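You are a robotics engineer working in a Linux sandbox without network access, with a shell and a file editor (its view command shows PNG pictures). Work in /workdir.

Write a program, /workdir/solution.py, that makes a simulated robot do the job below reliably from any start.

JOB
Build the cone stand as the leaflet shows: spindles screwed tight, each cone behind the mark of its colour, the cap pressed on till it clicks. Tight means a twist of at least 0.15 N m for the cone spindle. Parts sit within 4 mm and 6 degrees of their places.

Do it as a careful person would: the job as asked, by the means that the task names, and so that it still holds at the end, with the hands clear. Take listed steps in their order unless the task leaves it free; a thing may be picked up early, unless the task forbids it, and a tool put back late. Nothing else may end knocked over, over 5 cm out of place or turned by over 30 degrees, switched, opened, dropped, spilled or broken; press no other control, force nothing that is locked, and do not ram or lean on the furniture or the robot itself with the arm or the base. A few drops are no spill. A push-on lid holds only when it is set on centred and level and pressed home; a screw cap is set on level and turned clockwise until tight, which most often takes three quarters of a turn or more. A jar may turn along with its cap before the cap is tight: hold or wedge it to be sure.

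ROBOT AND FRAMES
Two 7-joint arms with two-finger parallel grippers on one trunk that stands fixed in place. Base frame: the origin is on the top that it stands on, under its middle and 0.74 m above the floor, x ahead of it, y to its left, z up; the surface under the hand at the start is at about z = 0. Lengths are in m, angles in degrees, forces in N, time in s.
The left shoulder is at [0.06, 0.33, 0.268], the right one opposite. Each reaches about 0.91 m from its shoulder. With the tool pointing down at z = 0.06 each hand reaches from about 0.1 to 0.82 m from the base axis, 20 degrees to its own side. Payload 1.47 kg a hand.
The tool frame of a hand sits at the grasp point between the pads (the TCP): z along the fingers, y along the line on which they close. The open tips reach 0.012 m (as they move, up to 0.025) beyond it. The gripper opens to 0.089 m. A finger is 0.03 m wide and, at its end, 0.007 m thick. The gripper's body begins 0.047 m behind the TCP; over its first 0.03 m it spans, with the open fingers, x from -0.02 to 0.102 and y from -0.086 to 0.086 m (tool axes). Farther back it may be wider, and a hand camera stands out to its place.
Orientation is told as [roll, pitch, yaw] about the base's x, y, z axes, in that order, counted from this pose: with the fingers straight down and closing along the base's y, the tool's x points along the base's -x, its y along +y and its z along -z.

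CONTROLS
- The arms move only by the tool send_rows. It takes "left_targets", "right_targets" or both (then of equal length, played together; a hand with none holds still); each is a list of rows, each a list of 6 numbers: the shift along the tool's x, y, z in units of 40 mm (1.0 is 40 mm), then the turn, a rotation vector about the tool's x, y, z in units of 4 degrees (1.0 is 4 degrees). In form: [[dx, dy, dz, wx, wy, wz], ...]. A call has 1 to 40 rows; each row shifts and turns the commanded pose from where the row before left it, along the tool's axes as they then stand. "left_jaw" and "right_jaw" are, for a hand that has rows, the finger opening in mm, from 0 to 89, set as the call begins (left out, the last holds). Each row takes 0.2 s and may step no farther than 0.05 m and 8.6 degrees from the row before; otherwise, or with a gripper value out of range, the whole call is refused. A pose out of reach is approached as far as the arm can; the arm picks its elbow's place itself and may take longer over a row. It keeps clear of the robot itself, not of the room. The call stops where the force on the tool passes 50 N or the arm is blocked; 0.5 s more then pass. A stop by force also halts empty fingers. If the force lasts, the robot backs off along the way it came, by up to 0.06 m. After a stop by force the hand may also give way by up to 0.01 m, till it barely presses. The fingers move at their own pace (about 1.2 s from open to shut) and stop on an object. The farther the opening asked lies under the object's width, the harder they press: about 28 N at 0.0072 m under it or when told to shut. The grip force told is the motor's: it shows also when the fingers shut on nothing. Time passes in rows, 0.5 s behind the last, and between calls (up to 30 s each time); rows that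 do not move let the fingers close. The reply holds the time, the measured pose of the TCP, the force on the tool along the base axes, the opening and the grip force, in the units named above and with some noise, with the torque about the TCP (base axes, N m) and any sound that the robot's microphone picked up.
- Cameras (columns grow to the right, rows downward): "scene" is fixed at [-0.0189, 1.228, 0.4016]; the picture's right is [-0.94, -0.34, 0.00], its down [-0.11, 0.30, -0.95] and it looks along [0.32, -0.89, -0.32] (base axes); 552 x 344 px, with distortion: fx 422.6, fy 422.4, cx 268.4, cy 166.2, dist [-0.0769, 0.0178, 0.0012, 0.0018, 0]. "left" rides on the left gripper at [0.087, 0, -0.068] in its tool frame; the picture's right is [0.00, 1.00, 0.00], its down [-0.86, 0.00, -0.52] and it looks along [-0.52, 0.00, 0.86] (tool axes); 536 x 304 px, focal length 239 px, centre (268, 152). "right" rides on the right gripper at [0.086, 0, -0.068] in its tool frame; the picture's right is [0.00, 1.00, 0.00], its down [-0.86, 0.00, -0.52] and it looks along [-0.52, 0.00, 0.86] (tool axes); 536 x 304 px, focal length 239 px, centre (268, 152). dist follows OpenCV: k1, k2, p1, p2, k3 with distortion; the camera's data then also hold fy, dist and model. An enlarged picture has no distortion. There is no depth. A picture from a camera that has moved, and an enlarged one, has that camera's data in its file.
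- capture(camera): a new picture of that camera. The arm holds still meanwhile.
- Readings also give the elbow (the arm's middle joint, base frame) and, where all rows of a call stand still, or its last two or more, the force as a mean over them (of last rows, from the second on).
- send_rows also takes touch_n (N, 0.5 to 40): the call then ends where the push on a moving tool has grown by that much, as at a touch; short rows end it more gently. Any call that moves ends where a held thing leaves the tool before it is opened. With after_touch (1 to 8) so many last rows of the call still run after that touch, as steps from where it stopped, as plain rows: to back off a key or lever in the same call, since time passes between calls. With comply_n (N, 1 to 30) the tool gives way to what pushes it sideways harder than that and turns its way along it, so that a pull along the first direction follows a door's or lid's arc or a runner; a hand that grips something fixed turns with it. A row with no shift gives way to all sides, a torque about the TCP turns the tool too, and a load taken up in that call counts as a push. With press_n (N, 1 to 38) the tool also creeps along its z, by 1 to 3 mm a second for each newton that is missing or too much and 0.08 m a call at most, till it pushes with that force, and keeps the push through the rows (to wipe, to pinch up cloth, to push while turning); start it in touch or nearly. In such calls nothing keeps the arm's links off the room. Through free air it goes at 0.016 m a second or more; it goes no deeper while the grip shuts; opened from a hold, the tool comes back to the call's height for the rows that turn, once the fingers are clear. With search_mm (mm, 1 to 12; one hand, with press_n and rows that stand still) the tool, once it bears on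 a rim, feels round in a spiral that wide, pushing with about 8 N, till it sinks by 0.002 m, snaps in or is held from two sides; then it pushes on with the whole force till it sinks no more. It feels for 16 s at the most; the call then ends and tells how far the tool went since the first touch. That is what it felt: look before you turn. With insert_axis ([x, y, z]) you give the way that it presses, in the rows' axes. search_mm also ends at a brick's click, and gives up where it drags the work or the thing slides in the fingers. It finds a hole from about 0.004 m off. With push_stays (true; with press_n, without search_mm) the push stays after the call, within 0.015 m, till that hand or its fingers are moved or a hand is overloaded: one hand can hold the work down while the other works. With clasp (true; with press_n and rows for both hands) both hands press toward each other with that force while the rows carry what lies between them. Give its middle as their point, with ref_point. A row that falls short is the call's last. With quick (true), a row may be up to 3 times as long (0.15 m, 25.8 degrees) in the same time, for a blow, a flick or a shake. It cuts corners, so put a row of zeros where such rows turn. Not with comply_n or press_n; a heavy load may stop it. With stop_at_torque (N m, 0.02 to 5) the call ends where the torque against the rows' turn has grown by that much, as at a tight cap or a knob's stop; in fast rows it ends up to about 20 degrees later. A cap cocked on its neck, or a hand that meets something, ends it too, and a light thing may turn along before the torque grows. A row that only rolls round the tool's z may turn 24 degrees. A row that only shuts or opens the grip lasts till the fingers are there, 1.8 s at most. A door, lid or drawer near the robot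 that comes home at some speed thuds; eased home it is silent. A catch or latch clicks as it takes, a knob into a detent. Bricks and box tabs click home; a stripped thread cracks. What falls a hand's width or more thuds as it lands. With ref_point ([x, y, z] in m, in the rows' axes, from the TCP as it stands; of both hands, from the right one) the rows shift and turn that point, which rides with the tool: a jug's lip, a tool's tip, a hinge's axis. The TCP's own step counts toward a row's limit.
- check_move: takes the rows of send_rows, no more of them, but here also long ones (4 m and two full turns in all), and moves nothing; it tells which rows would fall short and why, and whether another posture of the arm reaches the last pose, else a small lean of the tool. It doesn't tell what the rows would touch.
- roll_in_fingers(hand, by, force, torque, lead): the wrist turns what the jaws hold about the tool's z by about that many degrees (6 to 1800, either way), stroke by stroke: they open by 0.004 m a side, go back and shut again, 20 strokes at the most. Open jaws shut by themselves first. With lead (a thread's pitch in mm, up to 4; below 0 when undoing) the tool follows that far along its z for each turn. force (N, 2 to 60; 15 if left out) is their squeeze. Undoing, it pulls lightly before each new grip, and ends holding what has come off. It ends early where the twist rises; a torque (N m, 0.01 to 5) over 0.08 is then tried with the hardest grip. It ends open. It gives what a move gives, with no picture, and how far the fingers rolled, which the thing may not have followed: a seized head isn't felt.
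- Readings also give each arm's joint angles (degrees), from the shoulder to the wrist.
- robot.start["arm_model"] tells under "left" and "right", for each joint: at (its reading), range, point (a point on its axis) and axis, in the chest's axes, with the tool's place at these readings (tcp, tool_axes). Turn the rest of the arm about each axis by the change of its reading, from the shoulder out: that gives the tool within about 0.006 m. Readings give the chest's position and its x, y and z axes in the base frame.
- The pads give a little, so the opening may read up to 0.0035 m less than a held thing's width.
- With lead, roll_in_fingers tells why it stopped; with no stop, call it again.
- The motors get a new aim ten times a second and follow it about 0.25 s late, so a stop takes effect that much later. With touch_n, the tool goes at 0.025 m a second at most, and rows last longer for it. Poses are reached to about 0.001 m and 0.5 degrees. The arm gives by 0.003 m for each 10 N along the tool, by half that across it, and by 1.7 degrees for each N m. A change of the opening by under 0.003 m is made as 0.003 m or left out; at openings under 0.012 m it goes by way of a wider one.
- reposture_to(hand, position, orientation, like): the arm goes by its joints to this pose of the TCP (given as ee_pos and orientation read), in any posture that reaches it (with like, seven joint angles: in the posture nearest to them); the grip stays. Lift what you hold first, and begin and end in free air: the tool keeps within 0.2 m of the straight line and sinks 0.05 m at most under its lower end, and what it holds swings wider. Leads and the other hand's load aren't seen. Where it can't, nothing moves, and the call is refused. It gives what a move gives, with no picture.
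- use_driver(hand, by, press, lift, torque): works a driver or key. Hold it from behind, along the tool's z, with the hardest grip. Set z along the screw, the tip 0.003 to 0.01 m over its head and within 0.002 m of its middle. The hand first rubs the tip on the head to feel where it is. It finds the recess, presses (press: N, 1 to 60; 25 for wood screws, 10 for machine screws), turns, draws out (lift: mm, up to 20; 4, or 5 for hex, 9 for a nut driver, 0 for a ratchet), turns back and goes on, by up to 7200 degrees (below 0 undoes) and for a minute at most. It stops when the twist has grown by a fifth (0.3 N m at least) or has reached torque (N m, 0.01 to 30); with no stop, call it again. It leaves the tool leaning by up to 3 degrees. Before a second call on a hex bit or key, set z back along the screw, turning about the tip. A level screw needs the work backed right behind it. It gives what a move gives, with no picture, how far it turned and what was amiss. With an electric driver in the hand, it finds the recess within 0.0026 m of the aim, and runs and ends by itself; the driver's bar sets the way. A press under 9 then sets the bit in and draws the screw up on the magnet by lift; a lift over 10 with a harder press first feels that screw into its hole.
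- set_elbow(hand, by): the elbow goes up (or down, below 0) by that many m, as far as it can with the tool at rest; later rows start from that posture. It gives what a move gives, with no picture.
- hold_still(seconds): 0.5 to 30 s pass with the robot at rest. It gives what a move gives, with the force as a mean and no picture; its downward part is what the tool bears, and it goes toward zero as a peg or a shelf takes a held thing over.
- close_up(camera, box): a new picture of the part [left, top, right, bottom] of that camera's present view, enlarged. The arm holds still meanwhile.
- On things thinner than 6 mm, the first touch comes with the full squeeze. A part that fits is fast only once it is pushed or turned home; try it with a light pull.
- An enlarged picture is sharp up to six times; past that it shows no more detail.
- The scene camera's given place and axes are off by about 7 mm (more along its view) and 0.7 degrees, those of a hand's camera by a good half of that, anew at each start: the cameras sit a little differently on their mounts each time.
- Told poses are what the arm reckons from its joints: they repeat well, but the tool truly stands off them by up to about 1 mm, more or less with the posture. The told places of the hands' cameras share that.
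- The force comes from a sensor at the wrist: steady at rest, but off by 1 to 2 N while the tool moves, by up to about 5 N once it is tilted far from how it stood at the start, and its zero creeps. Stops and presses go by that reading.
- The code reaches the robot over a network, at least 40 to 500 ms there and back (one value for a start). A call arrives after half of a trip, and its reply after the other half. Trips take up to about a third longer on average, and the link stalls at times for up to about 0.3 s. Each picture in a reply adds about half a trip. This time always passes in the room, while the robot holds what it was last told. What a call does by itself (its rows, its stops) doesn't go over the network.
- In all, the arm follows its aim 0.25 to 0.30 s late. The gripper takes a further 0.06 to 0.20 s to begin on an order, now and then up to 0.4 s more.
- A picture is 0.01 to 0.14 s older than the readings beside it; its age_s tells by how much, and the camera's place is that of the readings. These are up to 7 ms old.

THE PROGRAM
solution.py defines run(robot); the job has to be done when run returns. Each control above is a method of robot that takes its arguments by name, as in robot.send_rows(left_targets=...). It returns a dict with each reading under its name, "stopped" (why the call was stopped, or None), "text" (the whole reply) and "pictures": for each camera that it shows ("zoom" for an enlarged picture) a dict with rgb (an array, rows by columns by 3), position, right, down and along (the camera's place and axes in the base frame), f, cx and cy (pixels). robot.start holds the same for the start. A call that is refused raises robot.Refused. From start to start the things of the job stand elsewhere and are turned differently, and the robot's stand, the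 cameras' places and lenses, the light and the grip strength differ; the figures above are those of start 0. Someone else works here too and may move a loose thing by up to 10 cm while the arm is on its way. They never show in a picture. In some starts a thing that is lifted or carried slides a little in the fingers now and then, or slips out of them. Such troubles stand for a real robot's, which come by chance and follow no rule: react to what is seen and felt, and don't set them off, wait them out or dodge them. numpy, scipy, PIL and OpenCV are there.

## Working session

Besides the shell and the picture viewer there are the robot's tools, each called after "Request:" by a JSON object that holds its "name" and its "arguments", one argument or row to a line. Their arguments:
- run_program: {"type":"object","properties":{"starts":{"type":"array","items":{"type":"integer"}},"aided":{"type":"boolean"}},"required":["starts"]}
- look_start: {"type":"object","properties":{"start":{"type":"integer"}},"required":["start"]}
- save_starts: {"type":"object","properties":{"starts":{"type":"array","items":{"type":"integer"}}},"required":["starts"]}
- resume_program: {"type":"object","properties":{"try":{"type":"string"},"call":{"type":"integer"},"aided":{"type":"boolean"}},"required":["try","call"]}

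Start 0 reads:
time_s: 0.0
left_ee_pos: [0.4367, 0.469, 0.2805]
left_orientation: [0.0, 0.0, 0.0]
left_contact_force: [0.0, 0.0, 0.0]
left_moment: [0.0, 0.0, 0.0]
left_finger_gap: 0.0888
left_finger_force: 0.1
left_joint angles: [-65.3, -19.7, 39.3, 123.3, 12.9, 72.6, 148.5]
left_elbow: [0.0652, 0.261, 0.558]
right_ee_pos: [0.4564, 0.0761, 0.269]
right_orientation: [0.0, 0.0, 0.0]
right_contact_force: [0.0, 0.0, 0.0]
right_moment: [0.0, 0.0, 0.0]
right_finger_gap: 0.0888
right_finger_force: 0.1
right_joint angles: [41.8, 18.1, 4.7, 87.0, -1.5, 74.9, -133.3]
right_elbow: [0.162, -0.233, 0.53]
chest position: [0.0003, -0.0, 0.268]
chest axes: [[1.0, 0.0, 0.0], [0.0, 1.0, 0.0], [0.0, 0.0, 1.0]]
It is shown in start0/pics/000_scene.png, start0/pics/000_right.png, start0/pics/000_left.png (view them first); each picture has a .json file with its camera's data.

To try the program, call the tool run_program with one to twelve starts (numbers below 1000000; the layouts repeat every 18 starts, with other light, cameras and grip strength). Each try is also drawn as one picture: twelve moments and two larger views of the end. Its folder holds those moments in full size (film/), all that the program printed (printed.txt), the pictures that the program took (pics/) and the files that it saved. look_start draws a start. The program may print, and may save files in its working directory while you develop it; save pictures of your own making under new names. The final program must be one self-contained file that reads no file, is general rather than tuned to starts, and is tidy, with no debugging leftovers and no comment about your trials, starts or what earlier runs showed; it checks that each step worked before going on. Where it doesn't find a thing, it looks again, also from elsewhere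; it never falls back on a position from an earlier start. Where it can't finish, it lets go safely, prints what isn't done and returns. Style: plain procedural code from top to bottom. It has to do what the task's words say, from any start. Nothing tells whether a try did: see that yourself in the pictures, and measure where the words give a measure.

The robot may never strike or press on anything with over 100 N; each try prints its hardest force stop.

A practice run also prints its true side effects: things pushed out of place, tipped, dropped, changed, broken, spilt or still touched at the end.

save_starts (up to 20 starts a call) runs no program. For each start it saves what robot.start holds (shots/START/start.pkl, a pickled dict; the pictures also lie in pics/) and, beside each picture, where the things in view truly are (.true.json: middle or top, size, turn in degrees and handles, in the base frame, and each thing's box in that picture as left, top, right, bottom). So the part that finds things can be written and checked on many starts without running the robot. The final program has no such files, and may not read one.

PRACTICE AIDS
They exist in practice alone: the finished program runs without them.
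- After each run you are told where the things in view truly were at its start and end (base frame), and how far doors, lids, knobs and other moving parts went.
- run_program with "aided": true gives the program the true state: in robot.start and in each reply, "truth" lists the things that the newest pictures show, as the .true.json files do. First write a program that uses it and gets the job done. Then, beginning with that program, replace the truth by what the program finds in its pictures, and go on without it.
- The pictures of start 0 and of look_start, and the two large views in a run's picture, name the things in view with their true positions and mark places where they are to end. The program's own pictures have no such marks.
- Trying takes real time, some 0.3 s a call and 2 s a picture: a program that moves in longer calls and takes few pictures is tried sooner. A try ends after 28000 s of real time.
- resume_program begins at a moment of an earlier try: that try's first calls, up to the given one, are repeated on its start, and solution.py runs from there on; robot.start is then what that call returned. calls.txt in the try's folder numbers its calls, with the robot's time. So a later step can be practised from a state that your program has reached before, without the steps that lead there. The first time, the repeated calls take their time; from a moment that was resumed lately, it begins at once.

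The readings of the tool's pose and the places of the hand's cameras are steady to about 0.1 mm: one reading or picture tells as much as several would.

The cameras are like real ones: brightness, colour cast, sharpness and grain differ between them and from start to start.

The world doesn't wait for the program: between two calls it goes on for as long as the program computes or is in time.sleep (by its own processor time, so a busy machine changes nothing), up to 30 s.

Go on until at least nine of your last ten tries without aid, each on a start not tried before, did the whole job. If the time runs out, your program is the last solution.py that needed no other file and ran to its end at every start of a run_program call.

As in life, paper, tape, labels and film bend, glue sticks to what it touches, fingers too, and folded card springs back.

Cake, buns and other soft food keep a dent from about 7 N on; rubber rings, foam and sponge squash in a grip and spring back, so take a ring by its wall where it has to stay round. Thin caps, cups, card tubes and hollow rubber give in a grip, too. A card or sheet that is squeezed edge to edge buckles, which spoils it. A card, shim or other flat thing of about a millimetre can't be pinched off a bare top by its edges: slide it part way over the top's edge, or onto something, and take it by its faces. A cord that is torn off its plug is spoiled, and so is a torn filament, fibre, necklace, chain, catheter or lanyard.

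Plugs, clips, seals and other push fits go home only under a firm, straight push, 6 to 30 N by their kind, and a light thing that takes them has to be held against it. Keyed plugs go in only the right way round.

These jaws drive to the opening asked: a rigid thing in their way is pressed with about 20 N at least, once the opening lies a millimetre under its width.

```bash
cd /workdir; ls -laR . | head -50; for f in start0/pics/*.json; do echo $f; cat $f; echo; done; nproc; free -g; python3 -V; pip list 2>/dev/null | head -50
```

```text
.:
total 16
drwxr-xr-x  4 agent agent 4096 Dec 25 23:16 .
drwxr-xr-x 22 root  root  4096 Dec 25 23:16 ..
drwxr-xr-x  2 agent agent 4096 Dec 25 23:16 pics
drwxr-xr-x  3 agent agent 4096 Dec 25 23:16 start0

./pics:
total 8
drwxr-xr-x 2 agent agent 4096 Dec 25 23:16 .
drwxr-xr-x 4 agent agent 4096 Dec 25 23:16 ..

./start0:
total 12
drwxr-xr-x 3 agent agent 4096 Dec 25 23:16 .
drwxr-xr-x 4 agent agent 4096 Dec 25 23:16 ..
drwxr-xr-x 2 agent agent 4096 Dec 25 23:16 pics

./start0/pics:
total 756
drwxr-xr-x 2 agent agent   4096 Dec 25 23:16 .
drwxr-xr-x 3 agent agent   4096 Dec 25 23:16 ..
-rw-r--r-- 1 agent agent    194 Jan  1  1970 000_left.json
-rw-r--r-- 1 agent agent 207022 Jan  1  1970 000_left.png
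-rw-r--r-- 1 agent agent    195 Jan  1  1970 000_right.json
-rw-r--r-- 1 agent agent 229318 Jan  1  1970 000_right.png
-rw-r--r-- 1 agent agent    276 Jan  1  1970 000_scene.json
-rw-r--r-- 1 agent agent 314222 Jan  1  1970 000_scene.png
start0/pics/000_left.json
{"position": [0.3499, 0.4696, 0.3487], "right": [-0.0017, 1.0, 0.0003], "down": [0.8564, 0.0013, 0.5163], "along": [0.5163, 0.0013, -0.8564], "f": 239.3, "cx": 268.0, "cy": 152.0, "age_s": 0.04}
start0/pics/000_right.json
{"position": [0.3703, 0.0764, 0.3377], "right": [-0.0007, 1.0, 0.0003], "down": [0.8567, 0.0004, 0.5157], "along": [0.5157, 0.0006, -0.8567], "f": 239.3, "cx": 268.0, "cy": 152.0, "age_s": 0.026}
start0/pics/000_scene.json
{"position": [-0.0189, 1.228, 0.4016], "right": [-0.9393, -0.343, 0.0], "down": [-0.1113, 0.3048, -0.9459], "along": [0.3244, -0.8885, -0.3245], "f": 422.6, "cx": 268.4, "cy": 166.2, "fy": 422.4, "dist": [-0.0769, 0.0178, 0.0012, 0.0018, 0], "model": "radial", "age_s": 0.112}
2
               total        used        free      shared  buff/cache   available
Mem:               3           0           3           0           0           3
Swap:              0           0           0
Python 3.13.15
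```

View /workdir/start0/pics/000_scene.png

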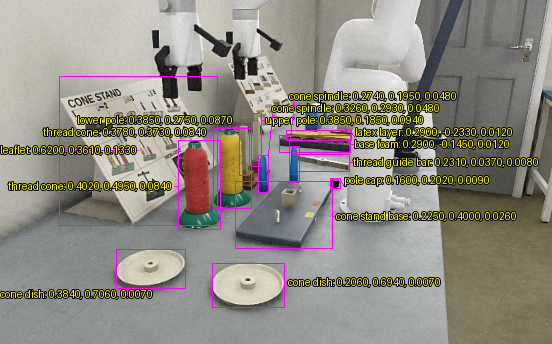

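View /workdir/start0/pics/000_right.png

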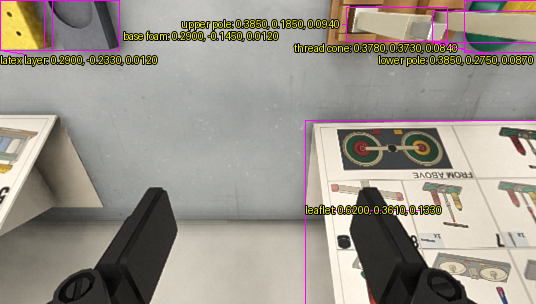

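View /workdir/start0/pics/000_left.png

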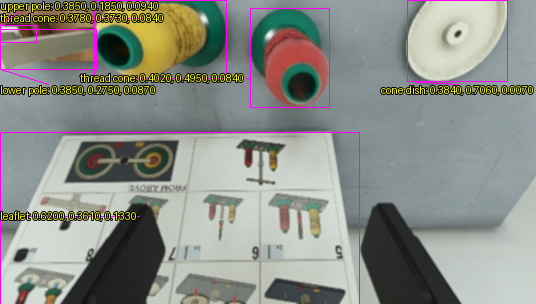

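Request:
{"name": "save_starts", "arguments": {
  "starts": [0,1,2,3,4,5,6,7,8,9,10,11,12,13,14,15,16,17]
}}

```text
shots/0: start.pkl, pics/000_scene.true.json, pics/000_right.true.json, pics/000_left.true.json
shots/1: start.pkl, pics/000_scene.true.json, pics/000_right.true.json, pics/000_left.true.json
shots/2: start.pkl, pics/000_scene.true.json, pics/000_right.true.json, pics/000_left.true.json
shots/3: start.pkl, pics/000_scene.true.json, pics/000_right.true.json, pics/000_left.true.json
shots/4: start.pkl, pics/000_scene.true.json, pics/000_right.true.json, pics/000_left.true.json
shots/5: start.pkl, pics/000_scene.true.json, pics/000_right.true.json, pics/000_left.true.json
shots/6: start.pkl, pics/000_scene.true.json, pics/000_right.true.json, pics/000_left.true.json
shots/7: start.pkl, pics/000_scene.true.json, pics/000_right.true.json, pics/000_left.true.json
shots/8: start.pkl, pics/000_scene.true.json, pics/000_right.true.json, pics/000_left.true.json
shots/9: start.pkl, pics/000_scene.true.json, pics/000_right.true.json, pics/000_left.true.json
shots/10: start.pkl, pics/000_scene.true.json, pics/000_right.true.json, pics/000_left.true.json
shots/11: start.pkl, pics/000_scene.true.json, pics/000_right.true.json, pics/000_left.true.json
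shots/12: start.pkl, pics/000_scene.true.json, pics/000_right.true.json, pics/000_left.true.json
shots/13: start.pkl, pics/000_scene.true.json, pics/000_right.true.json, pics/000_left.true.json
shots/14: start.pkl, pics/000_scene.true.json, pics/000_right.true.json, pics/000_left.true.json
shots/15: start.pkl, pics/000_scene.true.json, pics/000_right.true.json, pics/000_left.true.json
shots/16: start.pkl, pics/000_scene.true.json, pics/000_right.true.json, pics/000_left.true.json
shots/17: start.pkl, pics/000_scene.true.json, pics/000_right.true.json, pics/000_left.true.json
```

```bash
cd /workdir; ls shots shots/0 shots/0/pics; cat shots/0/pics/*scene*.true.json; python3 -c "
import pickle
d=pickle.load(open('shots/0/start.pkl','rb'))
for k,v in d.items():
    if k!='pictures': print(k,':',v)
for k,v in d['pictures'].items():
    print(k,{a:b for a,b in v.items() if a!='rgb'})
"; python3 -c "import cv2,scipy,numpy;print(cv2.__version__,scipy.__version__,numpy.__version__)"; python3 -m pip list 2>/dev/null; which gcc g++ cc
```

```text
shots:
0
1
10
11
12
13
14
15
16
17
2
3
4
5
6
7
8
9

shots/0:
pics
start.pkl

shots/0/pics:
000_left.json
000_left.png
000_left.true.json
000_right.json
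000_right.png
000_right.true.json
000_scene.json
000_scene.png
000_scene.true.json
{"time_s": 0.0, "things": [{"name": "cone dish", "centre": [0.206, 0.694, 0.007], "size": [0.115, 0.115, 0.014], "yaw": -67.0, "tilt": 0, "foot_top_z": [0.0, 0.014], "box": [212, 263, 284, 307]}, {"name": "thread cone", "centre": [0.378, 0.373, 0.084], "size": [0.094, 0.094, 0.168], "yaw": 3.0, "tilt": 0, "foot_top_z": [0.0, 0.168], "box": [213, 128, 251, 208]}, {"name": "cone dish", "centre": [0.384, 0.706, 0.007], "size": [0.115, 0.115, 0.014], "yaw": 2.0, "tilt": 0, "foot_top_z": [0.0, 0.014], "box": [116, 249, 185, 288]}, {"name": "thread cone", "centre": [0.402, 0.495, 0.084], "size": [0.094, 0.094, 0.168], "yaw": 12.0, "tilt": 0, "foot_top_z": [0.0, 0.168], "box": [178, 140, 220, 229]}, {"name": "lower pole", "centre": [0.385, 0.275, 0.087], "size": [0.016, 0.016, 0.15], "yaw": -90.0, "tilt": 0, "foot_top_z": [0.012, 0.162], "box": [239, 125, 249, 175]}, {"name": "upper pole", "centre": [0.385, 0.185, 0.094], "size": [0.024, 0.024, 0.164], "yaw": -90.0, "tilt": 0, "foot_top_z": [0.012, 0.176], "box": [251, 113, 261, 166]}, {"name": "thread guide bar", "centre": [0.231, 0.037, 0.008], "size": [0.189, 0.024, 0.016], "yaw": -13.0, "tilt": 0, "foot_top_z": [0.0, 0.016], "box": [297, 154, 349, 171]}, {"name": "cone spindle", "centre": [0.326, 0.293, 0.048], "size": [0.024, 0.024, 0.095], "yaw": 1.0, "tilt": 0, "foot_top_z": [0.0, 0.095], "box": [258, 155, 268, 192]}, {"name": "cone spindle", "centre": [0.274, 0.195, 0.048], "size": [0.024, 0.024, 0.095], "yaw": -2.0, "tilt": 0, "foot_top_z": [0.0, 0.095], "box": [289, 146, 299, 182]}, {"name": "pole cap", "centre": [0.16, 0.202, 0.009], "size": [0.025, 0.025, 0.018], "yaw": 53.0, "tilt": 0, "foot_top_z": [0.0, 0.018], "box": [330, 178, 340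, 188]}, {"name": "leaflet", "centre": [0.62, 0.361, 0.133], "size": [0.42, 0.193, 0.265], "yaw": -89.0, "tilt": 0, "foot_top_z": [0.0, 0.265], "box": [59, 76, 217, 225]}, {"name": "cone stand base", "centre": [0.225, 0.4, 0.026], "size": [0.3, 0.136, 0.052], "yaw": -90.0, "tilt": 0, "foot_top_z": [0.0, 0.052], "box": [235, 181, 332, 248]}, {"name": "base foam", "centre": [0.29, -0.145, 0.012], "size": [0.256, 0.056, 0.024], "yaw": 0.0, "tilt": 0, "foot_top_z": [0.0, 0.024], "box": [279, 135, 350, 152]}, {"name": "latex layer", "centre": [0.29, -0.233, 0.012], "size": [0.256, 0.056, 0.024], "yaw": 0.0, "tilt": 0, "foot_top_z": [0.0, 0.024], "box": [286, 130, 351, 140]}]}stopped : None
text : time_s: 0.0
left_ee_pos: [0.4367, 0.469, 0.2805]
left_orientation: [0.0, 0.0, 0.0]
left_contact_force: [0.0, 0.0, 0.0]
left_moment: [0.0, 0.0, 0.0]
left_finger_gap: 0.0888
left_finger_force: 0.1
left_joint angles: [-65.3, -19.7, 39.3, 123.3, 12.9, 72.6, 148.5]
left_elbow: [0.0652, 0.261, 0.558]
right_ee_pos: [0.4564, 0.0761, 0.269]
right_orientation: [0.0, 0.0, 0.0]
right_contact_force: [0.0, 0.0, 0.0]
right_moment: [0.0, 0.0, 0.0]
right_finger_gap: 0.0888
right_finger_force: 0.1
right_joint angles: [41.8, 18.1, 4.7, 87.0, -1.5, 74.9, -133.3]
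right_elbow: [0.162, -0.233, 0.53]
chest position: [0.0003, -0.0, 0.268]
chest axes: [[1.0, 0.0, 0.0], [0.0, 1.0, 0.0], [0.0, 0.0, 1.0]]
time_s : 0.0
left_ee_pos : [0.4367, 0.469, 0.2805]
left_orientation : [0.0, 0.0, 0.0]
left_contact_force : [0.0, 0.0, 0.0]
left_moment : [0.0, 0.0, 0.0]
left_finger_gap : 0.0888
left_finger_force : 0.1
left_joint angles : [-65.3, -19.7, 39.3, 123.3, 12.9, 72.6, 148.5]
left_elbow : [0.0652, 0.261, 0.558]
right_ee_pos : [0.4564, 0.0761, 0.269]
right_orientation : [0.0, 0.0, 0.0]
right_contact_force : [0.0, 0.0, 0.0]
right_moment : [0.0, 0.0, 0.0]
right_finger_gap : 0.0888
right_finger_force : 0.1
right_joint angles : [41.8, 18.1, 4.7, 87.0, -1.5, 74.9, -133.3]
right_elbow : [0.162, -0.233, 0.53]
chest position : [0.0003, -0.0, 0.268]
chest axes : [[1.0, 0.0, 0.0], [0.0, 1.0, 0.0], [0.0, 0.0, 1.0]]
arm_model : {'left': {'at': [-65.29, -19.67, 39.35, 123.28, 12.93, 72.57, 148.51], 'range': [[-175.0, 175.0], [-116.0, 118.0], [-175.0, 175.0], [-3.0, 181.0], [-175.0, 175.0], [-95.0, 178.0], [-175.0, 175.0]], 'point': [[0.06, 0.33, 0.0], [0.06, 0.33, 0.0], [0.0188, 0.2404, 0.2759], [0.065, 0.2612, 0.2896], [0.3719, 0.4292, 0.2593], [0.3719, 0.4292, 0.2593], [0.4367, 0.469, 0.1623]], 'axis': [[0.0, 0.0, -1.0], [-0.9084, 0.4181, 0.0], [0.1407, 0.3058, -0.9416], [-0.4528, 0.8657, 0.2134], [-0.8133, -0.4992, 0.299], [-0.5231, 0.8523, -0.0001], [-0.0005, -0.0001, 1.0]], 'slides': [False, False, False, False, False, False, False], 'tcp': [0.4367, 0.469, 0.0125], 'tool_axes': [[-1.0, -0.0008, -0.0005], [-0.0008, 1.0, 0.0001], [0.0005, 0.0001, -1.0]]}, 'right': {'at': [41.75, 18.11, 4.75, 87.04, -1.5, 74.94, -133.32], 'range': [[-175.0, 175.0], [-116.0, 118.0], [-175.0, 175.0], [-3.0, 181.0], [-175.0, 175.0], [-95.0, 178.0], [-175.0, 175.0]], 'point':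 [[0.06, -0.33, 0.0], [0.06, -0.33, 0.0], [0.1279, -0.2694, 0.2785], [0.1621, -0.233, 0.2623], [0.4044, 0.0208, 0.2479], [0.4044, 0.0208, 0.2479], [0.4565, 0.0761, 0.1509]], 'axis': [[0.0, 0.0, 1.0], [-0.6659, 0.746, 0.0], [0.2319, 0.207, 0.9505], [-0.7223, 0.6911, 0.0257], [0.6626, 0.7023, -0.2602], [-0.7273, 0.6864, 0.0005], [-0.0006, 0.0, -1.0]], 'slides': [False, False, False, False, False, False, False], 'tcp': [0.4564, 0.0761, 0.0011], 'tool_axes': [[-1.0, 0.0003, 0.0006], [0.0003, 1.0, 0.0], [-0.0006, 0.0, -1.0]]}}
scene {'position': array([-0.0189,  1.228 ,  0.4016]), 'right': array([-0.9393, -0.343 ,  0.    ]), 'down': array([-0.1113,  0.3048, -0.9459]), 'along': array([ 0.3244, -0.8885, -0.3245]), 'f': 422.6, 'cx': 268.4, 'cy': 166.2, 'fy': 422.4, 'dist': array([-0.0769,  0.0178,  0.0012,  0.0018,  0.    ]), 'model': 'radial', 'age_s': 0.112}
right {'position': array([0.3703, 0.0764, 0.3377]), 'right': array([-7.e-04,  1.e+00,  3.e-04]), 'down': array([8.567e-01, 4.000e-04, 5.157e-01]), 'along': array([ 5.157e-01,  6.000e-04, -8.567e-01]), 'f': 239.3, 'cx': 268.0, 'cy': 152.0, 'age_s': 0.026}
left {'position': array([0.3499, 0.4696, 0.3487]), 'right': array([-1.7e-03,  1.0e+00,  3.0e-04]), 'down': array([0.8564, 0.0013, 0.5163]), 'along': array([ 0.5163,  0.0013, -0.8564]), 'f': 239.3, 'cx': 268.0, 'cy': 152.0, 'age_s': 0.04}
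4.12.0 1.16.1 2.3.5which: no gcc in (/usr/local/sbin:/usr/local/bin:/usr/sbin:/usr/bin:/sbin:/bin)
which: no g++ in (/usr/local/sbin:/usr/local/bin:/usr/sbin:/usr/bin:/sbin:/bin)
which: no cc in (/usr/local/sbin:/usr/local/bin:/usr/sbin:/usr/bin:/sbin:/bin)
```

```bash
cd /workdir; mkdir -p tmp; cat > tmp/mont.py <<'E'
import pickle, numpy as np, cv2, json
ims=[]
for s in range(18):
    d=pickle.load(open(f'shots/{s}/start.pkl','rb'))
    im=d['pictures']['scene']['rgb'].copy()
    cv2.putText(im,str(s),(5,25),0,0.9,(255,0,0),2)
    ims.append(im)
    print(s,'L',d['left_ee_pos'],d['left_orientation'],'R',d['right_ee_pos'],d['right_orientation'],'cam',d['pictures']['scene']['position'],d['pictures']['scene']['along'],d['pictures']['scene']['f'],d['pictures']['left']['f'],d['chest position'])
    T=json.load(open(f'shots/{s}/pics/000_scene.true.json'))
    for t in T['things']:
        print('    ',t['name'],t['centre'],t['size'],t['yaw'],t['tilt'])
for k in range(2):
    M=np.vstack([np.hstack(ims[k*9+r*3:k*9+r*3+3]) for r in range(3)])
    cv2.imwrite(f'tmp/m{k}.png',M[:,:,::-1])
E
python3 tmp/mont.py
```

```text
0 L [0.4367, 0.469, 0.2805] [0.0, 0.0, 0.0] R [0.4564, 0.0761, 0.269] [0.0, 0.0, 0.0] cam [-0.0189  1.228   0.4016] [ 0.3244 -0.8885 -0.3245] 422.6 239.3 [0.0003, -0.0, 0.268]
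     cone dish [0.206, 0.694, 0.007] [0.115, 0.115, 0.014] -67.0 0
     thread cone [0.378, 0.373, 0.084] [0.094, 0.094, 0.168] 3.0 0
     cone dish [0.384, 0.706, 0.007] [0.115, 0.115, 0.014] 2.0 0
     thread cone [0.402, 0.495, 0.084] [0.094, 0.094, 0.168] 12.0 0
     lower pole [0.385, 0.275, 0.087] [0.016, 0.016, 0.15] -90.0 0
     upper pole [0.385, 0.185, 0.094] [0.024, 0.024, 0.164] -90.0 0
     thread guide bar [0.231, 0.037, 0.008] [0.189, 0.024, 0.016] -13.0 0
     cone spindle [0.326, 0.293, 0.048] [0.024, 0.024, 0.095] 1.0 0
     cone spindle [0.274, 0.195, 0.048] [0.024, 0.024, 0.095] -2.0 0
     pole cap [0.16, 0.202, 0.009] [0.025, 0.025, 0.018] 53.0 0
     leaflet [0.62, 0.361, 0.133] [0.42, 0.193, 0.265] -89.0 0
     cone stand base [0.225, 0.4, 0.026] [0.3, 0.136, 0.052] -90.0 0
     base foam [0.29, -0.145, 0.012] [0.256, 0.056, 0.024] 0.0 0
     latex layer [0.29, -0.233, 0.012] [0.256, 0.056, 0.024] 0.0 0
1 L [0.1865, 0.7104, 0.3239] [0.0, 0.0, 0.0] R [0.4885, 0.0402, 0.2684] [0.0, 0.2, 0.0] cam [-0.6441  1.3531  0.6704] [ 0.6666 -0.62   -0.4139] 440.8 239.3 [-0.0, 0.0, 0.268]
     cone dish [0.12, 0.804, 0.007] [0.115, 0.115, 0.014] -10.0 0
     thread cone [0.363, 0.428, 0.084] [0.094, 0.094, 0.168] 1.0 0
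     cone dish [0.325, 0.795, 0.007] [0.115, 0.115, 0.014] 176.0 0
     thread cone [0.388, 0.586, 0.084] [0.094, 0.094, 0.168] 14.0 0
     lower pole [0.385, 0.325, 0.087] [0.016, 0.016, 0.15] -90.0 0
     upper pole [0.385, 0.235, 0.094] [0.024, 0.024, 0.164] -90.0 0
     thread guide bar [0.376, 0.093, 0.008] [0.189, 0.024, 0.016] 3.0 0
     cone spindle [0.27, 0.245, 0.048] [0.024, 0.024, 0.095] 20.0 0
     cone spindle [0.33, 0.259, 0.01] [0.024, 0.024, 0.095] -102.0 94
     base foam [0.29, -0.095, 0.012] [0.256, 0.056, 0.024] 0.0 0
     latex layer [0.29, -0.183, 0.012] [0.256, 0.056, 0.024] 0.0 0
     pocket spring [0.355, -0.274, 0.05] [0.051, 0.051, 0.1] 70.0 0
     cone stand base [0.225, 0.45, 0.026] [0.3, 0.136, 0.052] -90.0 0
     leaflet [0.591, 0.408, 0.133] [0.42, 0.193, 0.265] -93.0 0
2 L [0.1862, 0.7104, 0.3251] [0.1, 0.0, 0.1] R [0.4611, 0.0408, 0.2622] [0.0, 0.0, 0.0] cam [-0.471   1.4861  0.5542] [ 0.5829 -0.7488 -0.3155] 440.8 239.3 [-0.0, 0.0001, 0.268]
     cone dish [0.201, 0.721, 0.007] [0.115, 0.115, 0.014] -110.0 0
     thread cone [0.403, 0.454, 0.084] [0.094, 0.094, 0.168] 22.0 0
     cone dish [0.395, 0.803, 0.007] [0.115, 0.115, 0.014] -17.0 0
     thread cone [0.367, 0.621, 0.084] [0.094, 0.094, 0.168] 83.0 0
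     lower pole [0.385, 0.325, 0.087] [0.016, 0.016, 0.15] -90.0 0
     upper pole [0.385, 0.235, 0.094] [0.024, 0.024, 0.164] -90.0 0
     thread guide bar [0.297, 0.119, 0.008] [0.189, 0.024, 0.016] 5.0 0
     cone spindle [0.235, 0.254, 0.048] [0.024, 0.024, 0.095] 2.0 0
     cone spindle [0.281, 0.253, 0.048] [0.024, 0.024, 0.095] -7.0 0
     base foam [0.29, -0.095, 0.012] [0.256, 0.056, 0.024] 0.0 0
     latex layer [0.29, -0.183, 0.012] [0.256, 0.056, 0.024] 0.0 0
     pocket spring [0.355, -0.274, 0.05] [0.051, 0.051, 0.1] 70.0 0
     cone stand base [0.225, 0.45, 0.026] [0.3, 0.136, 0.052] -90.0 0
3 L [0.4174, 0.5131, 0.301] [0.0, 0.0, 0.0] R [0.4623, 0.0261, 0.3305] [0.0, 0.0, 0.0] cam [-0.2169  1.282   0.4683] [ 0.3876 -0.8529 -0.3497] 440.8 239.3 [0.0001, 0.0001, 0.2682]
     cone dish [0.015, 0.574, 0.007] [0.115, 0.115, 0.014] -55.0 0
     thread cone [0.369, 0.407, 0.084] [0.094, 0.094, 0.168] -77.0 0
     cone dish [0.283, 0.777, 0.007] [0.115, 0.115, 0.014] 18.0 0
     thread cone [0.381, 0.547, 0.084] [0.094, 0.094, 0.168] 26.0 0
     lower pole [0.385, 0.325, 0.087] [0.016, 0.016, 0.15] -90.0 0
     upper pole [0.385, 0.235, 0.094] [0.024, 0.024, 0.164] -90.0 0
     thread guide bar [0.244, 0.079, 0.008] [0.189, 0.024, 0.016] 134.0 0
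     cone spindle [0.199, 0.198, 0.048] [0.024, 0.024, 0.095] 3.0 0
     cone spindle [0.314, 0.221, 0.01] [0.024, 0.024, 0.095] -95.0 94
     pole cap [0.235, 0.247, 0.009] [0.025, 0.025, 0.018] 19.0 0
     leaflet [0.599, 0.476, 0.133] [0.42, 0.193, 0.265] -81.0 0
     cone stand base [0.225, 0.45, 0.026] [0.3, 0.136, 0.052] -90.0 0
     base foam [0.29, -0.095, 0.012] [0.256, 0.056, 0.024] 0.0 0
     latex layer [0.29, -0.183, 0.012] [0.256, 0.056, 0.024] 0.0 0
     pocket spring [0.355, -0.274, 0.05] [0.051, 0.051, 0.1] 70.0 0
4 L [0.3334, 0.5021, 0.3569] [0.0, 0.0, 0.0] R [0.4621, 0.0278, 0.2639] [0.1, 0.0, -0.1] cam [-0.0426  1.5865  0.6026] [ 0.2486 -0.8827 -0.3989] 440.8 239.3 [0.0001, -0.0, 0.2682]
     cone dish [0.216, 0.791, 0.007] [0.115, 0.115, 0.014] 8.0 0
     thread cone [0.385, 0.415, 0.084] [0.094, 0.094, 0.168] 38.0 0
     cone dish [0.384, 0.72, 0.007] [0.115, 0.115, 0.014] 150.0 0
     thread cone [0.402, 0.562, 0.084] [0.094, 0.094, 0.168] -81.0 0
     lower pole [0.385, 0.325, 0.087] [0.016, 0.016, 0.15] -90.0 0
     upper pole [0.385, 0.235, 0.094] [0.024, 0.024, 0.164] -90.0 0
     thread guide bar [0.305, 0.039, 0.008] [0.189, 0.024, 0.016] -37.0 0
     cone spindle [0.254, 0.219, 0.048] [0.024, 0.024, 0.095] 9.0 0
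     cone spindle [0.323, 0.267, 0.048] [0.024, 0.024, 0.095] -4.0 0
     pole cap [0.185, 0.227, 0.009] [0.025, 0.025, 0.018] -168.0 0
     base foam [0.29, -0.095, 0.012] [0.256, 0.056, 0.024] 0.0 0
     cone stand base [0.225, 0.45, 0.026] [0.3, 0.136, 0.052] -90.0 0
     latex layer [0.29, -0.183, 0.012] [0.256, 0.056, 0.024] 0.0 0
     leaflet [0.587, 0.448, 0.133] [0.42, 0.193, 0.265] -93.0 0
     pocket spring [0.355, -0.274, 0.05] [0.051, 0.051, 0.1] 70.0 0
5 L [0.3736, 0.5357, 0.3572] [0.0, 0.0, 0.0] R [0.3847, 0.071, 0.3368] [0.0, 0.0, 0.1] cam [-0.0722  1.2263  0.4736] [ 0.3984 -0.837  -0.3751] 440.8 239.3 [-0.0001, -0.0, 0.268]
     cone dish [0.22, 0.649, 0.007] [0.115, 0.115, 0.014] 81.0 0
     thread cone [0.359, 0.376, 0.084] [0.094, 0.094, 0.168] 3.0 0
     cone dish [0.384, 0.732, 0.007] [0.115, 0.115, 0.014] -24.0 0
     thread cone [0.377, 0.525, 0.084] [0.094, 0.094, 0.168] 21.0 0
     lower pole [0.385, 0.275, 0.087] [0.016, 0.016, 0.15] -90.0 0
     upper pole [0.385, 0.185, 0.094] [0.024, 0.024, 0.164] -90.0 0
     thread guide bar [0.239, 0.03, 0.008] [0.189, 0.024, 0.016] -126.0 0
     cone spindle [0.267, 0.187, 0.048] [0.024, 0.024, 0.095] 29.0 0
     cone spindle [0.337, 0.203, 0.01] [0.024, 0.024, 0.095] -80.0 94
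     leaflet [0.599, 0.371, 0.133] [0.42, 0.193, 0.265] -99.0 0
     cone stand base [0.225, 0.4, 0.026] [0.3, 0.136, 0.052] -90.0 0
     base foam [0.29, -0.145, 0.012] [0.256, 0.056, 0.024] 0.0 0
6 L [0.3549, 0.5336, 0.3335] [0.1, 0.0, 0.0] R [0.3912, 0.0263, 0.3545] [0.0, 0.0, -0.1] cam [-0.4831  1.4247  0.5801] [ 0.5501 -0.7606 -0.3448] 440.8 239.3 [-0.0, 0.0, 0.2679]
     cone dish [0.11, 0.703, 0.007] [0.115, 0.115, 0.014] 90.0 0
     thread cone [0.4, 0.445, 0.084] [0.094, 0.094, 0.168] -11.0 0
     cone dish [0.347, 0.737, 0.007] [0.115, 0.115, 0.014] 13.0 0
     thread cone [0.417, 0.579, 0.084] [0.094, 0.094, 0.168] 90.0 0
     lower pole [0.385, 0.325, 0.087] [0.016, 0.016, 0.15] -90.0 0
     upper pole [0.385, 0.235, 0.094] [0.024, 0.024, 0.164] -90.0 0
     thread guide bar [0.21, 0.086, 0.008] [0.189, 0.024, 0.016] -124.0 0
     cone spindle [0.248, 0.243, 0.01] [0.024, 0.024, 0.095] -87.0 94
     cone spindle [0.322, 0.243, 0.048] [0.024, 0.024, 0.095] 1.0 0
     pole cap [0.19, 0.264, 0.009] [0.025, 0.025, 0.018] 12.0 0
     cone stand base [0.225, 0.45, 0.026] [0.3, 0.136, 0.052] -90.0 0
     leaflet [0.607, 0.425, 0.133] [0.42, 0.193, 0.265] -85.0 0
     base foam [0.29, -0.095, 0.012] [0.256, 0.056, 0.024] 0.0 0
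     latex layer [0.29, -0.183, 0.012] [0.256, 0.056, 0.024] 0.0 0
     pocket spring [0.355, -0.274, 0.05] [0.051, 0.051, 0.1] 70.0 0
7 L [0.1863, 0.7099, 0.2607] [0.0, 0.0, 0.0] R [0.3901, 0.0332, 0.3291] [0.1, 0.0, -0.3] cam [-0.7017 -0.4237  0.5152] [ 0.708   0.641  -0.2963] 440.8 239.3 [-0.0002, -0.0003, 0.2681]
     cone dish [0.167, 0.726, 0.007] [0.115, 0.115, 0.014] -118.0 0
     thread cone [0.387, 0.422, 0.084] [0.094, 0.094, 0.168] 3.0 0
     cone dish [0.351, 0.765, 0.007] [0.115, 0.115, 0.014] 136.0 0
     thread cone [0.378, 0.567, 0.084] [0.094, 0.094, 0.168] 22.0 0
     lower pole [0.385, 0.325, 0.087] [0.016, 0.016, 0.15] -90.0 0
     upper pole [0.385, 0.235, 0.094] [0.024, 0.024, 0.164] -90.0 0
     thread guide bar [0.288, 0.095, 0.008] [0.189, 0.024, 0.016] 35.0 0
     cone spindle [0.242, 0.254, 0.01] [0.024, 0.024, 0.095] -150.0 94
     cone spindle [0.303, 0.247, 0.048] [0.024, 0.024, 0.095] 7.0 0
     pole cap [0.117, 0.251, 0.009] [0.025, 0.025, 0.018] -8.0 0
     base foam [0.29, -0.095, 0.012] [0.256, 0.056, 0.024] 0.0 0
     cone stand base [0.225, 0.45, 0.026] [0.3, 0.136, 0.052] -90.0 0
     latex layer [0.29, -0.183, 0.012] [0.256, 0.056, 0.024] 0.0 0
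     pocket spring [0.355, -0.274, 0.05] [0.051, 0.051, 0.1] 70.0 0
8 L [0.3877, -0.0542, 0.3294] [0.0, 0.0, -0.1] R [0.069, -0.7303, 0.2715] [0.1, -0.1, 0.1] cam [-0.0567 -0.1643  1.1516] [ 0.2156  0.0711 -0.9739] 354.3 239.3 [0.0002, -0.0, 0.268]
     cone dish [0.155, 0.216, 0.007] [0.115, 0.115, 0.014] -88.0 0
     thread cone [0.407, -0.18, 0.084] [0.094, 0.094, 0.168] -14.0 0
     cone dish [0.399, 0.136, 0.007] [0.115, 0.115, 0.014] -99.0 0
     thread cone [0.407, -0.04, 0.084] [0.094, 0.094, 0.168] -163.0 0
     lower pole [0.385, -0.275, 0.087] [0.016, 0.016, 0.15] -90.0 0
     upper pole [0.385, -0.365, 0.094] [0.024, 0.024, 0.164] -90.0 0
     thread guide bar [0.186, -0.532, 0.008] [0.189, 0.024, 0.016] 34.0 0
     cone spindle [0.254, -0.362, 0.01] [0.024, 0.024, 0.095] 149.0 94
     cone spindle [0.205, -0.414, 0.048] [0.024, 0.024, 0.095] 22.0 0
     pole cap [0.109, -0.258, 0.009] [0.025, 0.025, 0.018] 29.0 0
     leaflet [0.603, -0.12, 0.133] [0.42, 0.193, 0.265] -95.0 0
     base foam [0.29, -0.695, 0.012] [0.256, 0.056, 0.024] 0.0 0
     latex layer [0.29, -0.783, 0.012] [0.256, 0.056, 0.024] 0.0 0
     cone stand base [0.225, -0.15, 0.026] [0.3, 0.136, 0.052] -90.0 0
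     pocket spring [0.355, -0.874, 0.05] [0.051, 0.051, 0.1] 70.0 0
     pocket spring [0.355, -0.958, 0.05] [0.051, 0.051, 0.1] 0.0 0
9 L [0.4039, 0.4973, 0.3008] [-0.1, 0.0, 0.1] R [0.4573, 0.0698, 0.2686] [0.0, 0.0, 0.0] cam [-0.0557 -0.2765  0.8769] [ 0.2726  0.5782 -0.769 ] 309.0 239.3 [-0.0001, -0.0, 0.2681]
     cone dish [0.208, 0.749, 0.007] [0.115, 0.115, 0.014] -112.0 0
     thread cone [0.359, 0.389, 0.084] [0.094, 0.094, 0.168] 3.0 0
     cone dish [0.409, 0.737, 0.007] [0.115, 0.115, 0.014] -56.0 0
     thread cone [0.418, 0.532, 0.084] [0.094, 0.094, 0.168] -178.0 0
     lower pole [0.385, 0.275, 0.087] [0.016, 0.016, 0.15] -90.0 0
     upper pole [0.385, 0.185, 0.094] [0.024, 0.024, 0.164] -90.0 0
     thread guide bar [0.14, 0.026, 0.008] [0.189, 0.024, 0.016] 51.0 0
     cone spindle [0.135, 0.183, 0.048] [0.024, 0.024, 0.095] 31.0 0
     cone spindle [0.277, 0.175, 0.01] [0.024, 0.024, 0.095] 169.0 94
     pole cap [0.198, 0.157, 0.009] [0.025, 0.025, 0.018] 4.0 0
     leaflet [0.604, 0.403, 0.133] [0.42, 0.193, 0.265] -93.0 0
     cone stand base [0.225, 0.4, 0.026] [0.3, 0.136, 0.052] -90.0 0
     base foam [0.29, -0.145, 0.012] [0.256, 0.056, 0.024] 0.0 0
     latex layer [0.29, -0.233, 0.012] [0.256, 0.056, 0.024] 0.0 0
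10 L [0.3884, 0.0454, 0.3295] [0.0, 0.1, 0.0] R [0.4383, -0.3672, 0.2792] [0.0, 0.0, 0.0] cam [ 0.3674 -1.0553  0.4201] [ 0.004   0.9502 -0.3117] 440.8 239.3 [-0.0, -0.0001, 0.268]
     cone dish [0.09, 0.084, 0.007] [0.115, 0.115, 0.014] -130.0 0
     thread cone [0.393, -0.065, 0.084] [0.094, 0.094, 0.168] 41.0 0
     cone dish [0.219, 0.199, 0.007] [0.115, 0.115, 0.014] 170.0 0
     thread cone [0.301, 0.03, 0.084] [0.094, 0.094, 0.168] 65.0 0
     lower pole [0.467, -0.134, 0.087] [0.016, 0.016, 0.15] -45.0 0
     upper pole [0.53, -0.198, 0.094] [0.024, 0.024, 0.164] -45.0 0
     thread guide bar [0.596, -0.335, 0.008] [0.189, 0.024, 0.016] 55.0 0
     cone spindle [0.423, -0.273, 0.01] [0.024, 0.024, 0.095] -102.0 94
     cone spindle [0.495, -0.251, 0.01] [0.024, 0.024, 0.095] -41.0 94
     pole cap [0.288, -0.386, 0.009] [0.025, 0.025, 0.018] 27.0 0
     leaflet [0.549, 0.066, 0.133] [0.42, 0.193, 0.265] -48.0 0
     cone stand base [0.265, -0.159, 0.026] [0.3, 0.136, 0.052] -45.0 0
     base foam [0.696, -0.499, 0.012] [0.256, 0.056, 0.024] 45.0 0
11 L [0.3725, 0.5179, 0.3313] [0.0, 0.0, 0.0] R [0.463, 0.0112, 0.3503] [0.2, 0.2, -0.3] cam [-0.054   1.3434  0.4105] [ 0.2657 -0.9127 -0.3105] 438.0 239.3 [0.0, 0.0001, 0.2679]
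     cone dish [0.09, 0.726, 0.007] [0.115, 0.115, 0.014] 168.0 0
     thread cone [0.365, 0.38, 0.084] [0.094, 0.094, 0.168] 83.0 0
     cone dish [0.388, 0.767, 0.007] [0.115, 0.115, 0.014] 84.0 0
     thread cone [0.389, 0.56, 0.084] [0.094, 0.094, 0.168] 46.0 0
     lower pole [0.385, 0.275, 0.087] [0.016, 0.016, 0.15] -90.0 0
     upper pole [0.385, 0.185, 0.094] [0.024, 0.024, 0.164] -90.0 0
     thread guide bar [0.442, 0.149, 0.008] [0.189, 0.024, 0.016] 84.0 0
     cone spindle [0.235, 0.21, 0.048] [0.024, 0.024, 0.095] 33.0 0
     cone spindle [0.201, 0.116, 0.01] [0.024, 0.024, 0.095] -161.0 94
     pole cap [0.147, 0.213, 0.009] [0.025, 0.025, 0.018] -22.0 0
     leaflet [0.586, 0.389, 0.133] [0.42, 0.193, 0.265] -91.0 0
     cone stand base [0.225, 0.4, 0.026] [0.3, 0.136, 0.052] -90.0 0
     base foam [0.29, -0.145, 0.012] [0.256, 0.056, 0.024] 0.0 0
12 L [0.4, 0.5008, 0.3291] [0.0, 0.0, 0.0] R [0.4927, 0.0346, 0.3022] [0.1, 0.0, 0.0] cam [0.1386 1.3678 0.5831] [ 0.0909 -0.865  -0.4935] 400.2 239.3 [-0.0001, 0.0001, 0.268]
     cone dish [0.146, 0.704, 0.007] [0.115, 0.115, 0.014] 106.0 0
     thread cone [0.382, 0.453, 0.084] [0.094, 0.094, 0.168] -20.0 0
     cone dish [0.436, 0.805, 0.007] [0.115, 0.115, 0.014] 126.0 0
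     thread cone [0.395, 0.596, 0.084] [0.094, 0.094, 0.168] -165.0 0
     lower pole [0.385, 0.325, 0.087] [0.016, 0.016, 0.15] -90.0 0
     upper pole [0.385, 0.235, 0.094] [0.024, 0.024, 0.164] -90.0 0
     thread guide bar [0.362, 0.122, 0.008] [0.189, 0.024, 0.016] 17.0 0
     cone spindle [0.254, 0.235, 0.01] [0.024, 0.024, 0.095] 145.0 94
     cone spindle [0.332, 0.24, 0.01] [0.024, 0.024, 0.095] 99.0 94
     pole cap [0.149, 0.218, 0.009] [0.025, 0.025, 0.018] -35.0 0
     leaflet [0.607, 0.482, 0.133] [0.42, 0.193, 0.265] -96.0 0
     cone stand base [0.225, 0.45, 0.026] [0.3, 0.136, 0.052] -90.0 0
     base foam [0.29, -0.095, 0.012] [0.256, 0.056, 0.024] 0.0 0
     latex layer [0.29, -0.183, 0.012] [0.256, 0.056, 0.024] 0.0 0
     pocket spring [0.355, -0.274, 0.05] [0.051, 0.051, 0.1] 70.0 0
13 L [0.3594, 0.5031, 0.3574] [0.0, 0.0, 0.0] R [0.3841, 0.076, 0.3487] [0.0, 0.0, 0.0] cam [-0.2099 -0.3922  0.4994] [ 0.4012  0.8061 -0.435 ] 399.9 239.3 [0.0001, -0.0001, 0.2681]
     cone dish [0.061, 0.763, 0.007] [0.115, 0.115, 0.014] -124.0 0
     thread cone [0.416, 0.425, 0.084] [0.094, 0.094, 0.168] -9.0 0
     cone dish [0.3, 0.8, 0.007] [0.115, 0.115, 0.014] -43.0 0
     thread cone [0.4, 0.567, 0.084] [0.094, 0.094, 0.168] 30.0 0
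     lower pole [0.385, 0.325, 0.087] [0.016, 0.016, 0.15] -90.0 0
     upper pole [0.385, 0.235, 0.094] [0.024, 0.024, 0.164] -90.0 0
     thread guide bar [0.159, 0.088, 0.008] [0.189, 0.024, 0.016] -88.0 0
     cone spindle [0.247, 0.21, 0.01] [0.024, 0.024, 0.095] 83.0 94
     cone spindle [0.343, 0.25, 0.01] [0.024, 0.024, 0.095] -88.0 94
     pole cap [0.292, 0.234, 0.009] [0.025, 0.025, 0.018] 2.0 0
     cone stand base [0.225, 0.45, 0.026] [0.3, 0.136, 0.052] -90.0 0
     leaflet [0.613, 0.417, 0.133] [0.42, 0.193, 0.265] -95.0 0
     base foam [0.29, -0.095, 0.012] [0.256, 0.056, 0.024] 0.0 0
     latex layer [0.29, -0.183, 0.012] [0.256, 0.056, 0.024] 0.0 0
14 L [0.3453, 0.5071, 0.3533] [0.0, 0.0, 0.1] R [0.3842, 0.0768, 0.3009] [0.0, 0.0, 0.0] cam [-1.1731 -1.1397  0.6953] [ 0.6451  0.7189 -0.2589] 440.8 239.3 [0.0001, 0.0001, 0.2679]
     cone dish [0.207, 0.676, 0.007] [0.115, 0.115, 0.014] -51.0 0
     thread cone [0.412, 0.376, 0.084] [0.094, 0.094, 0.168] 92.0 0
     cone dish [0.415, 0.738, 0.007] [0.115, 0.115, 0.014] -67.0 0
     thread cone [0.414, 0.506, 0.084] [0.094, 0.094, 0.168] 60.0 0
     lower pole [0.385, 0.275, 0.087] [0.016, 0.016, 0.15] -90.0 0
     upper pole [0.385, 0.185, 0.094] [0.024, 0.024, 0.164] -90.0 0
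     thread guide bar [0.22, 0.09, 0.008] [0.189, 0.024, 0.016] 11.0 0
     cone spindle [0.228, 0.207, 0.048] [0.024, 0.024, 0.095] 29.0 0
     cone spindle [0.297, 0.171, 0.048] [0.024, 0.024, 0.095] -12.0 0
     pole cap [0.08, 0.227, 0.009] [0.025, 0.025, 0.018] 36.0 0
     base foam [0.29, -0.145, 0.012] [0.256, 0.056, 0.024] 0.0 0
     cone stand base [0.225, 0.4, 0.026] [0.3, 0.136, 0.052] -90.0 0
     leaflet [0.618, 0.387, 0.133] [0.42, 0.193, 0.265] -92.0 0
     latex layer [0.29, -0.233, 0.012] [0.256, 0.056, 0.024] 0.0 0
15 L [0.3585, 0.4574, 0.3495] [-0.1, 0.1, -0.1] R [0.387, 0.0615, 0.3538] [0.0, 0.0, 0.0] cam [-0.0971  1.3459  0.4315] [ 0.35  -0.885 -0.307] 440.8 239.3 [0.0001, 0.0001, 0.2679]
     cone dish [0.109, 0.684, 0.007] [0.115, 0.115, 0.014] -100.0 0
     thread cone [0.375, 0.414, 0.084] [0.094, 0.094, 0.168] -105.0 0
     cone dish [0.393, 0.767, 0.007] [0.115, 0.115, 0.014] -145.0 0
     thread cone [0.375, 0.56, 0.084] [0.094, 0.094, 0.168] 25.0 0
     lower pole [0.385, 0.325, 0.087] [0.016, 0.016, 0.15] -90.0 0
     upper pole [0.385, 0.235, 0.094] [0.024, 0.024, 0.164] -90.0 0
     thread guide bar [0.247, 0.142, 0.008] [0.189, 0.024, 0.016] -176.0 0
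     cone spindle [0.231, 0.25, 0.01] [0.024, 0.024, 0.095] -151.0 94
     cone spindle [0.329, 0.204, 0.048] [0.024, 0.024, 0.095] 20.0 0
     pole cap [0.194, 0.192, 0.009] [0.025, 0.025, 0.018] -22.0 0
     leaflet [0.575, 0.406, 0.133] [0.42, 0.193, 0.265] -84.0 0
     cone stand base [0.225, 0.45, 0.026] [0.3, 0.136, 0.052] -90.0 0
     base foam [0.29, -0.095, 0.012] [0.256, 0.056, 0.024] 0.0 0
     latex layer [0.29, -0.183, 0.012] [0.256, 0.056, 0.024] 0.0 0
16 L [0.3747, 0.5195, 0.3566] [0.0, 0.0, 0.0] R [0.4582, 0.064, 0.2714] [0.0, 0.0, 0.0] cam [-0.121   1.252   0.4387] [ 0.4247 -0.8311 -0.359 ] 423.1 239.3 [0.0002, -0.0002, 0.268]
     cone dish [0.163, 0.726, 0.007] [0.115, 0.115, 0.014] 134.0 0
     thread cone [0.383, 0.429, 0.084] [0.094, 0.094, 0.168] -3.0 0
     cone dish [0.388, 0.741, 0.007] [0.115, 0.115, 0.014] 95.0 0
     thread cone [0.382, 0.568, 0.084] [0.094, 0.094, 0.168] 39.0 0
     lower pole [0.385, 0.325, 0.087] [0.016, 0.016, 0.15] -90.0 0
     upper pole [0.385, 0.235, 0.094] [0.024, 0.024, 0.164] -90.0 0
     thread guide bar [0.399, 0.143, 0.008] [0.189, 0.024, 0.016] 146.0 0
     cone spindle [0.248, 0.258, 0.01] [0.024, 0.024, 0.095] -23.0 93
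     cone spindle [0.321, 0.259, 0.01] [0.024, 0.024, 0.095] 54.0 94
     pole cap [0.176, 0.216, 0.009] [0.025, 0.025, 0.018] 3.0 0
     base foam [0.29, -0.095, 0.012] [0.256, 0.056, 0.024] 0.0 0
     leaflet [0.586, 0.442, 0.133] [0.42, 0.193, 0.265] -95.0 0
     cone stand base [0.225, 0.45, 0.026] [0.3, 0.136, 0.052] -90.0 0
     latex layer [0.29, -0.183, 0.012] [0.256, 0.056, 0.024] 0.0 0
     pocket spring [0.355, -0.274, 0.05] [0.051, 0.051, 0.1] 70.0 0
17 L [0.3825, 0.4996, 0.3572] [0.0, 0.0, 0.0] R [0.4614, 0.0391, 0.2641] [0.0, -0.2, 0.3] cam [-0.3338 -0.3451  0.435 ] [ 0.5629  0.7479 -0.3518] 404.6 239.3 [-0.0002, -0.0001, 0.268]
     cone dish [0.1, 0.729, 0.007] [0.115, 0.115, 0.014] 20.0 0
     thread cone [0.364, 0.37, 0.084] [0.094, 0.094, 0.168] 2.0 0
     cone dish [0.38, 0.666, 0.007] [0.115, 0.115, 0.014] 154.0 0
     thread cone [0.403, 0.509, 0.084] [0.094, 0.094, 0.168] 34.0 0
     lower pole [0.385, 0.275, 0.087] [0.016, 0.016, 0.15] -90.0 0
     upper pole [0.385, 0.185, 0.094] [0.024, 0.024, 0.164] -90.0 0
     thread guide bar [0.042, 0.159, 0.008] [0.189, 0.024, 0.016] -9.0 0
     cone spindle [0.226, 0.203, 0.048] [0.024, 0.024, 0.095] -10.0 0
     cone spindle [0.309, 0.178, 0.01] [0.024, 0.024, 0.095] -129.0 94
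     pole cap [0.082, 0.23, 0.009] [0.025, 0.025, 0.018] -29.0 0
     base foam [0.29, -0.145, 0.012] [0.256, 0.056, 0.024] 0.0 0
     leaflet [0.61, 0.36, 0.133] [0.42, 0.193, 0.265] -89.0 0
     cone stand base [0.225, 0.4, 0.026] [0.3, 0.136, 0.052] -90.0 0
     latex layer [0.29, -0.233, 0.012] [0.256, 0.056, 0.024] 0.0 0
```

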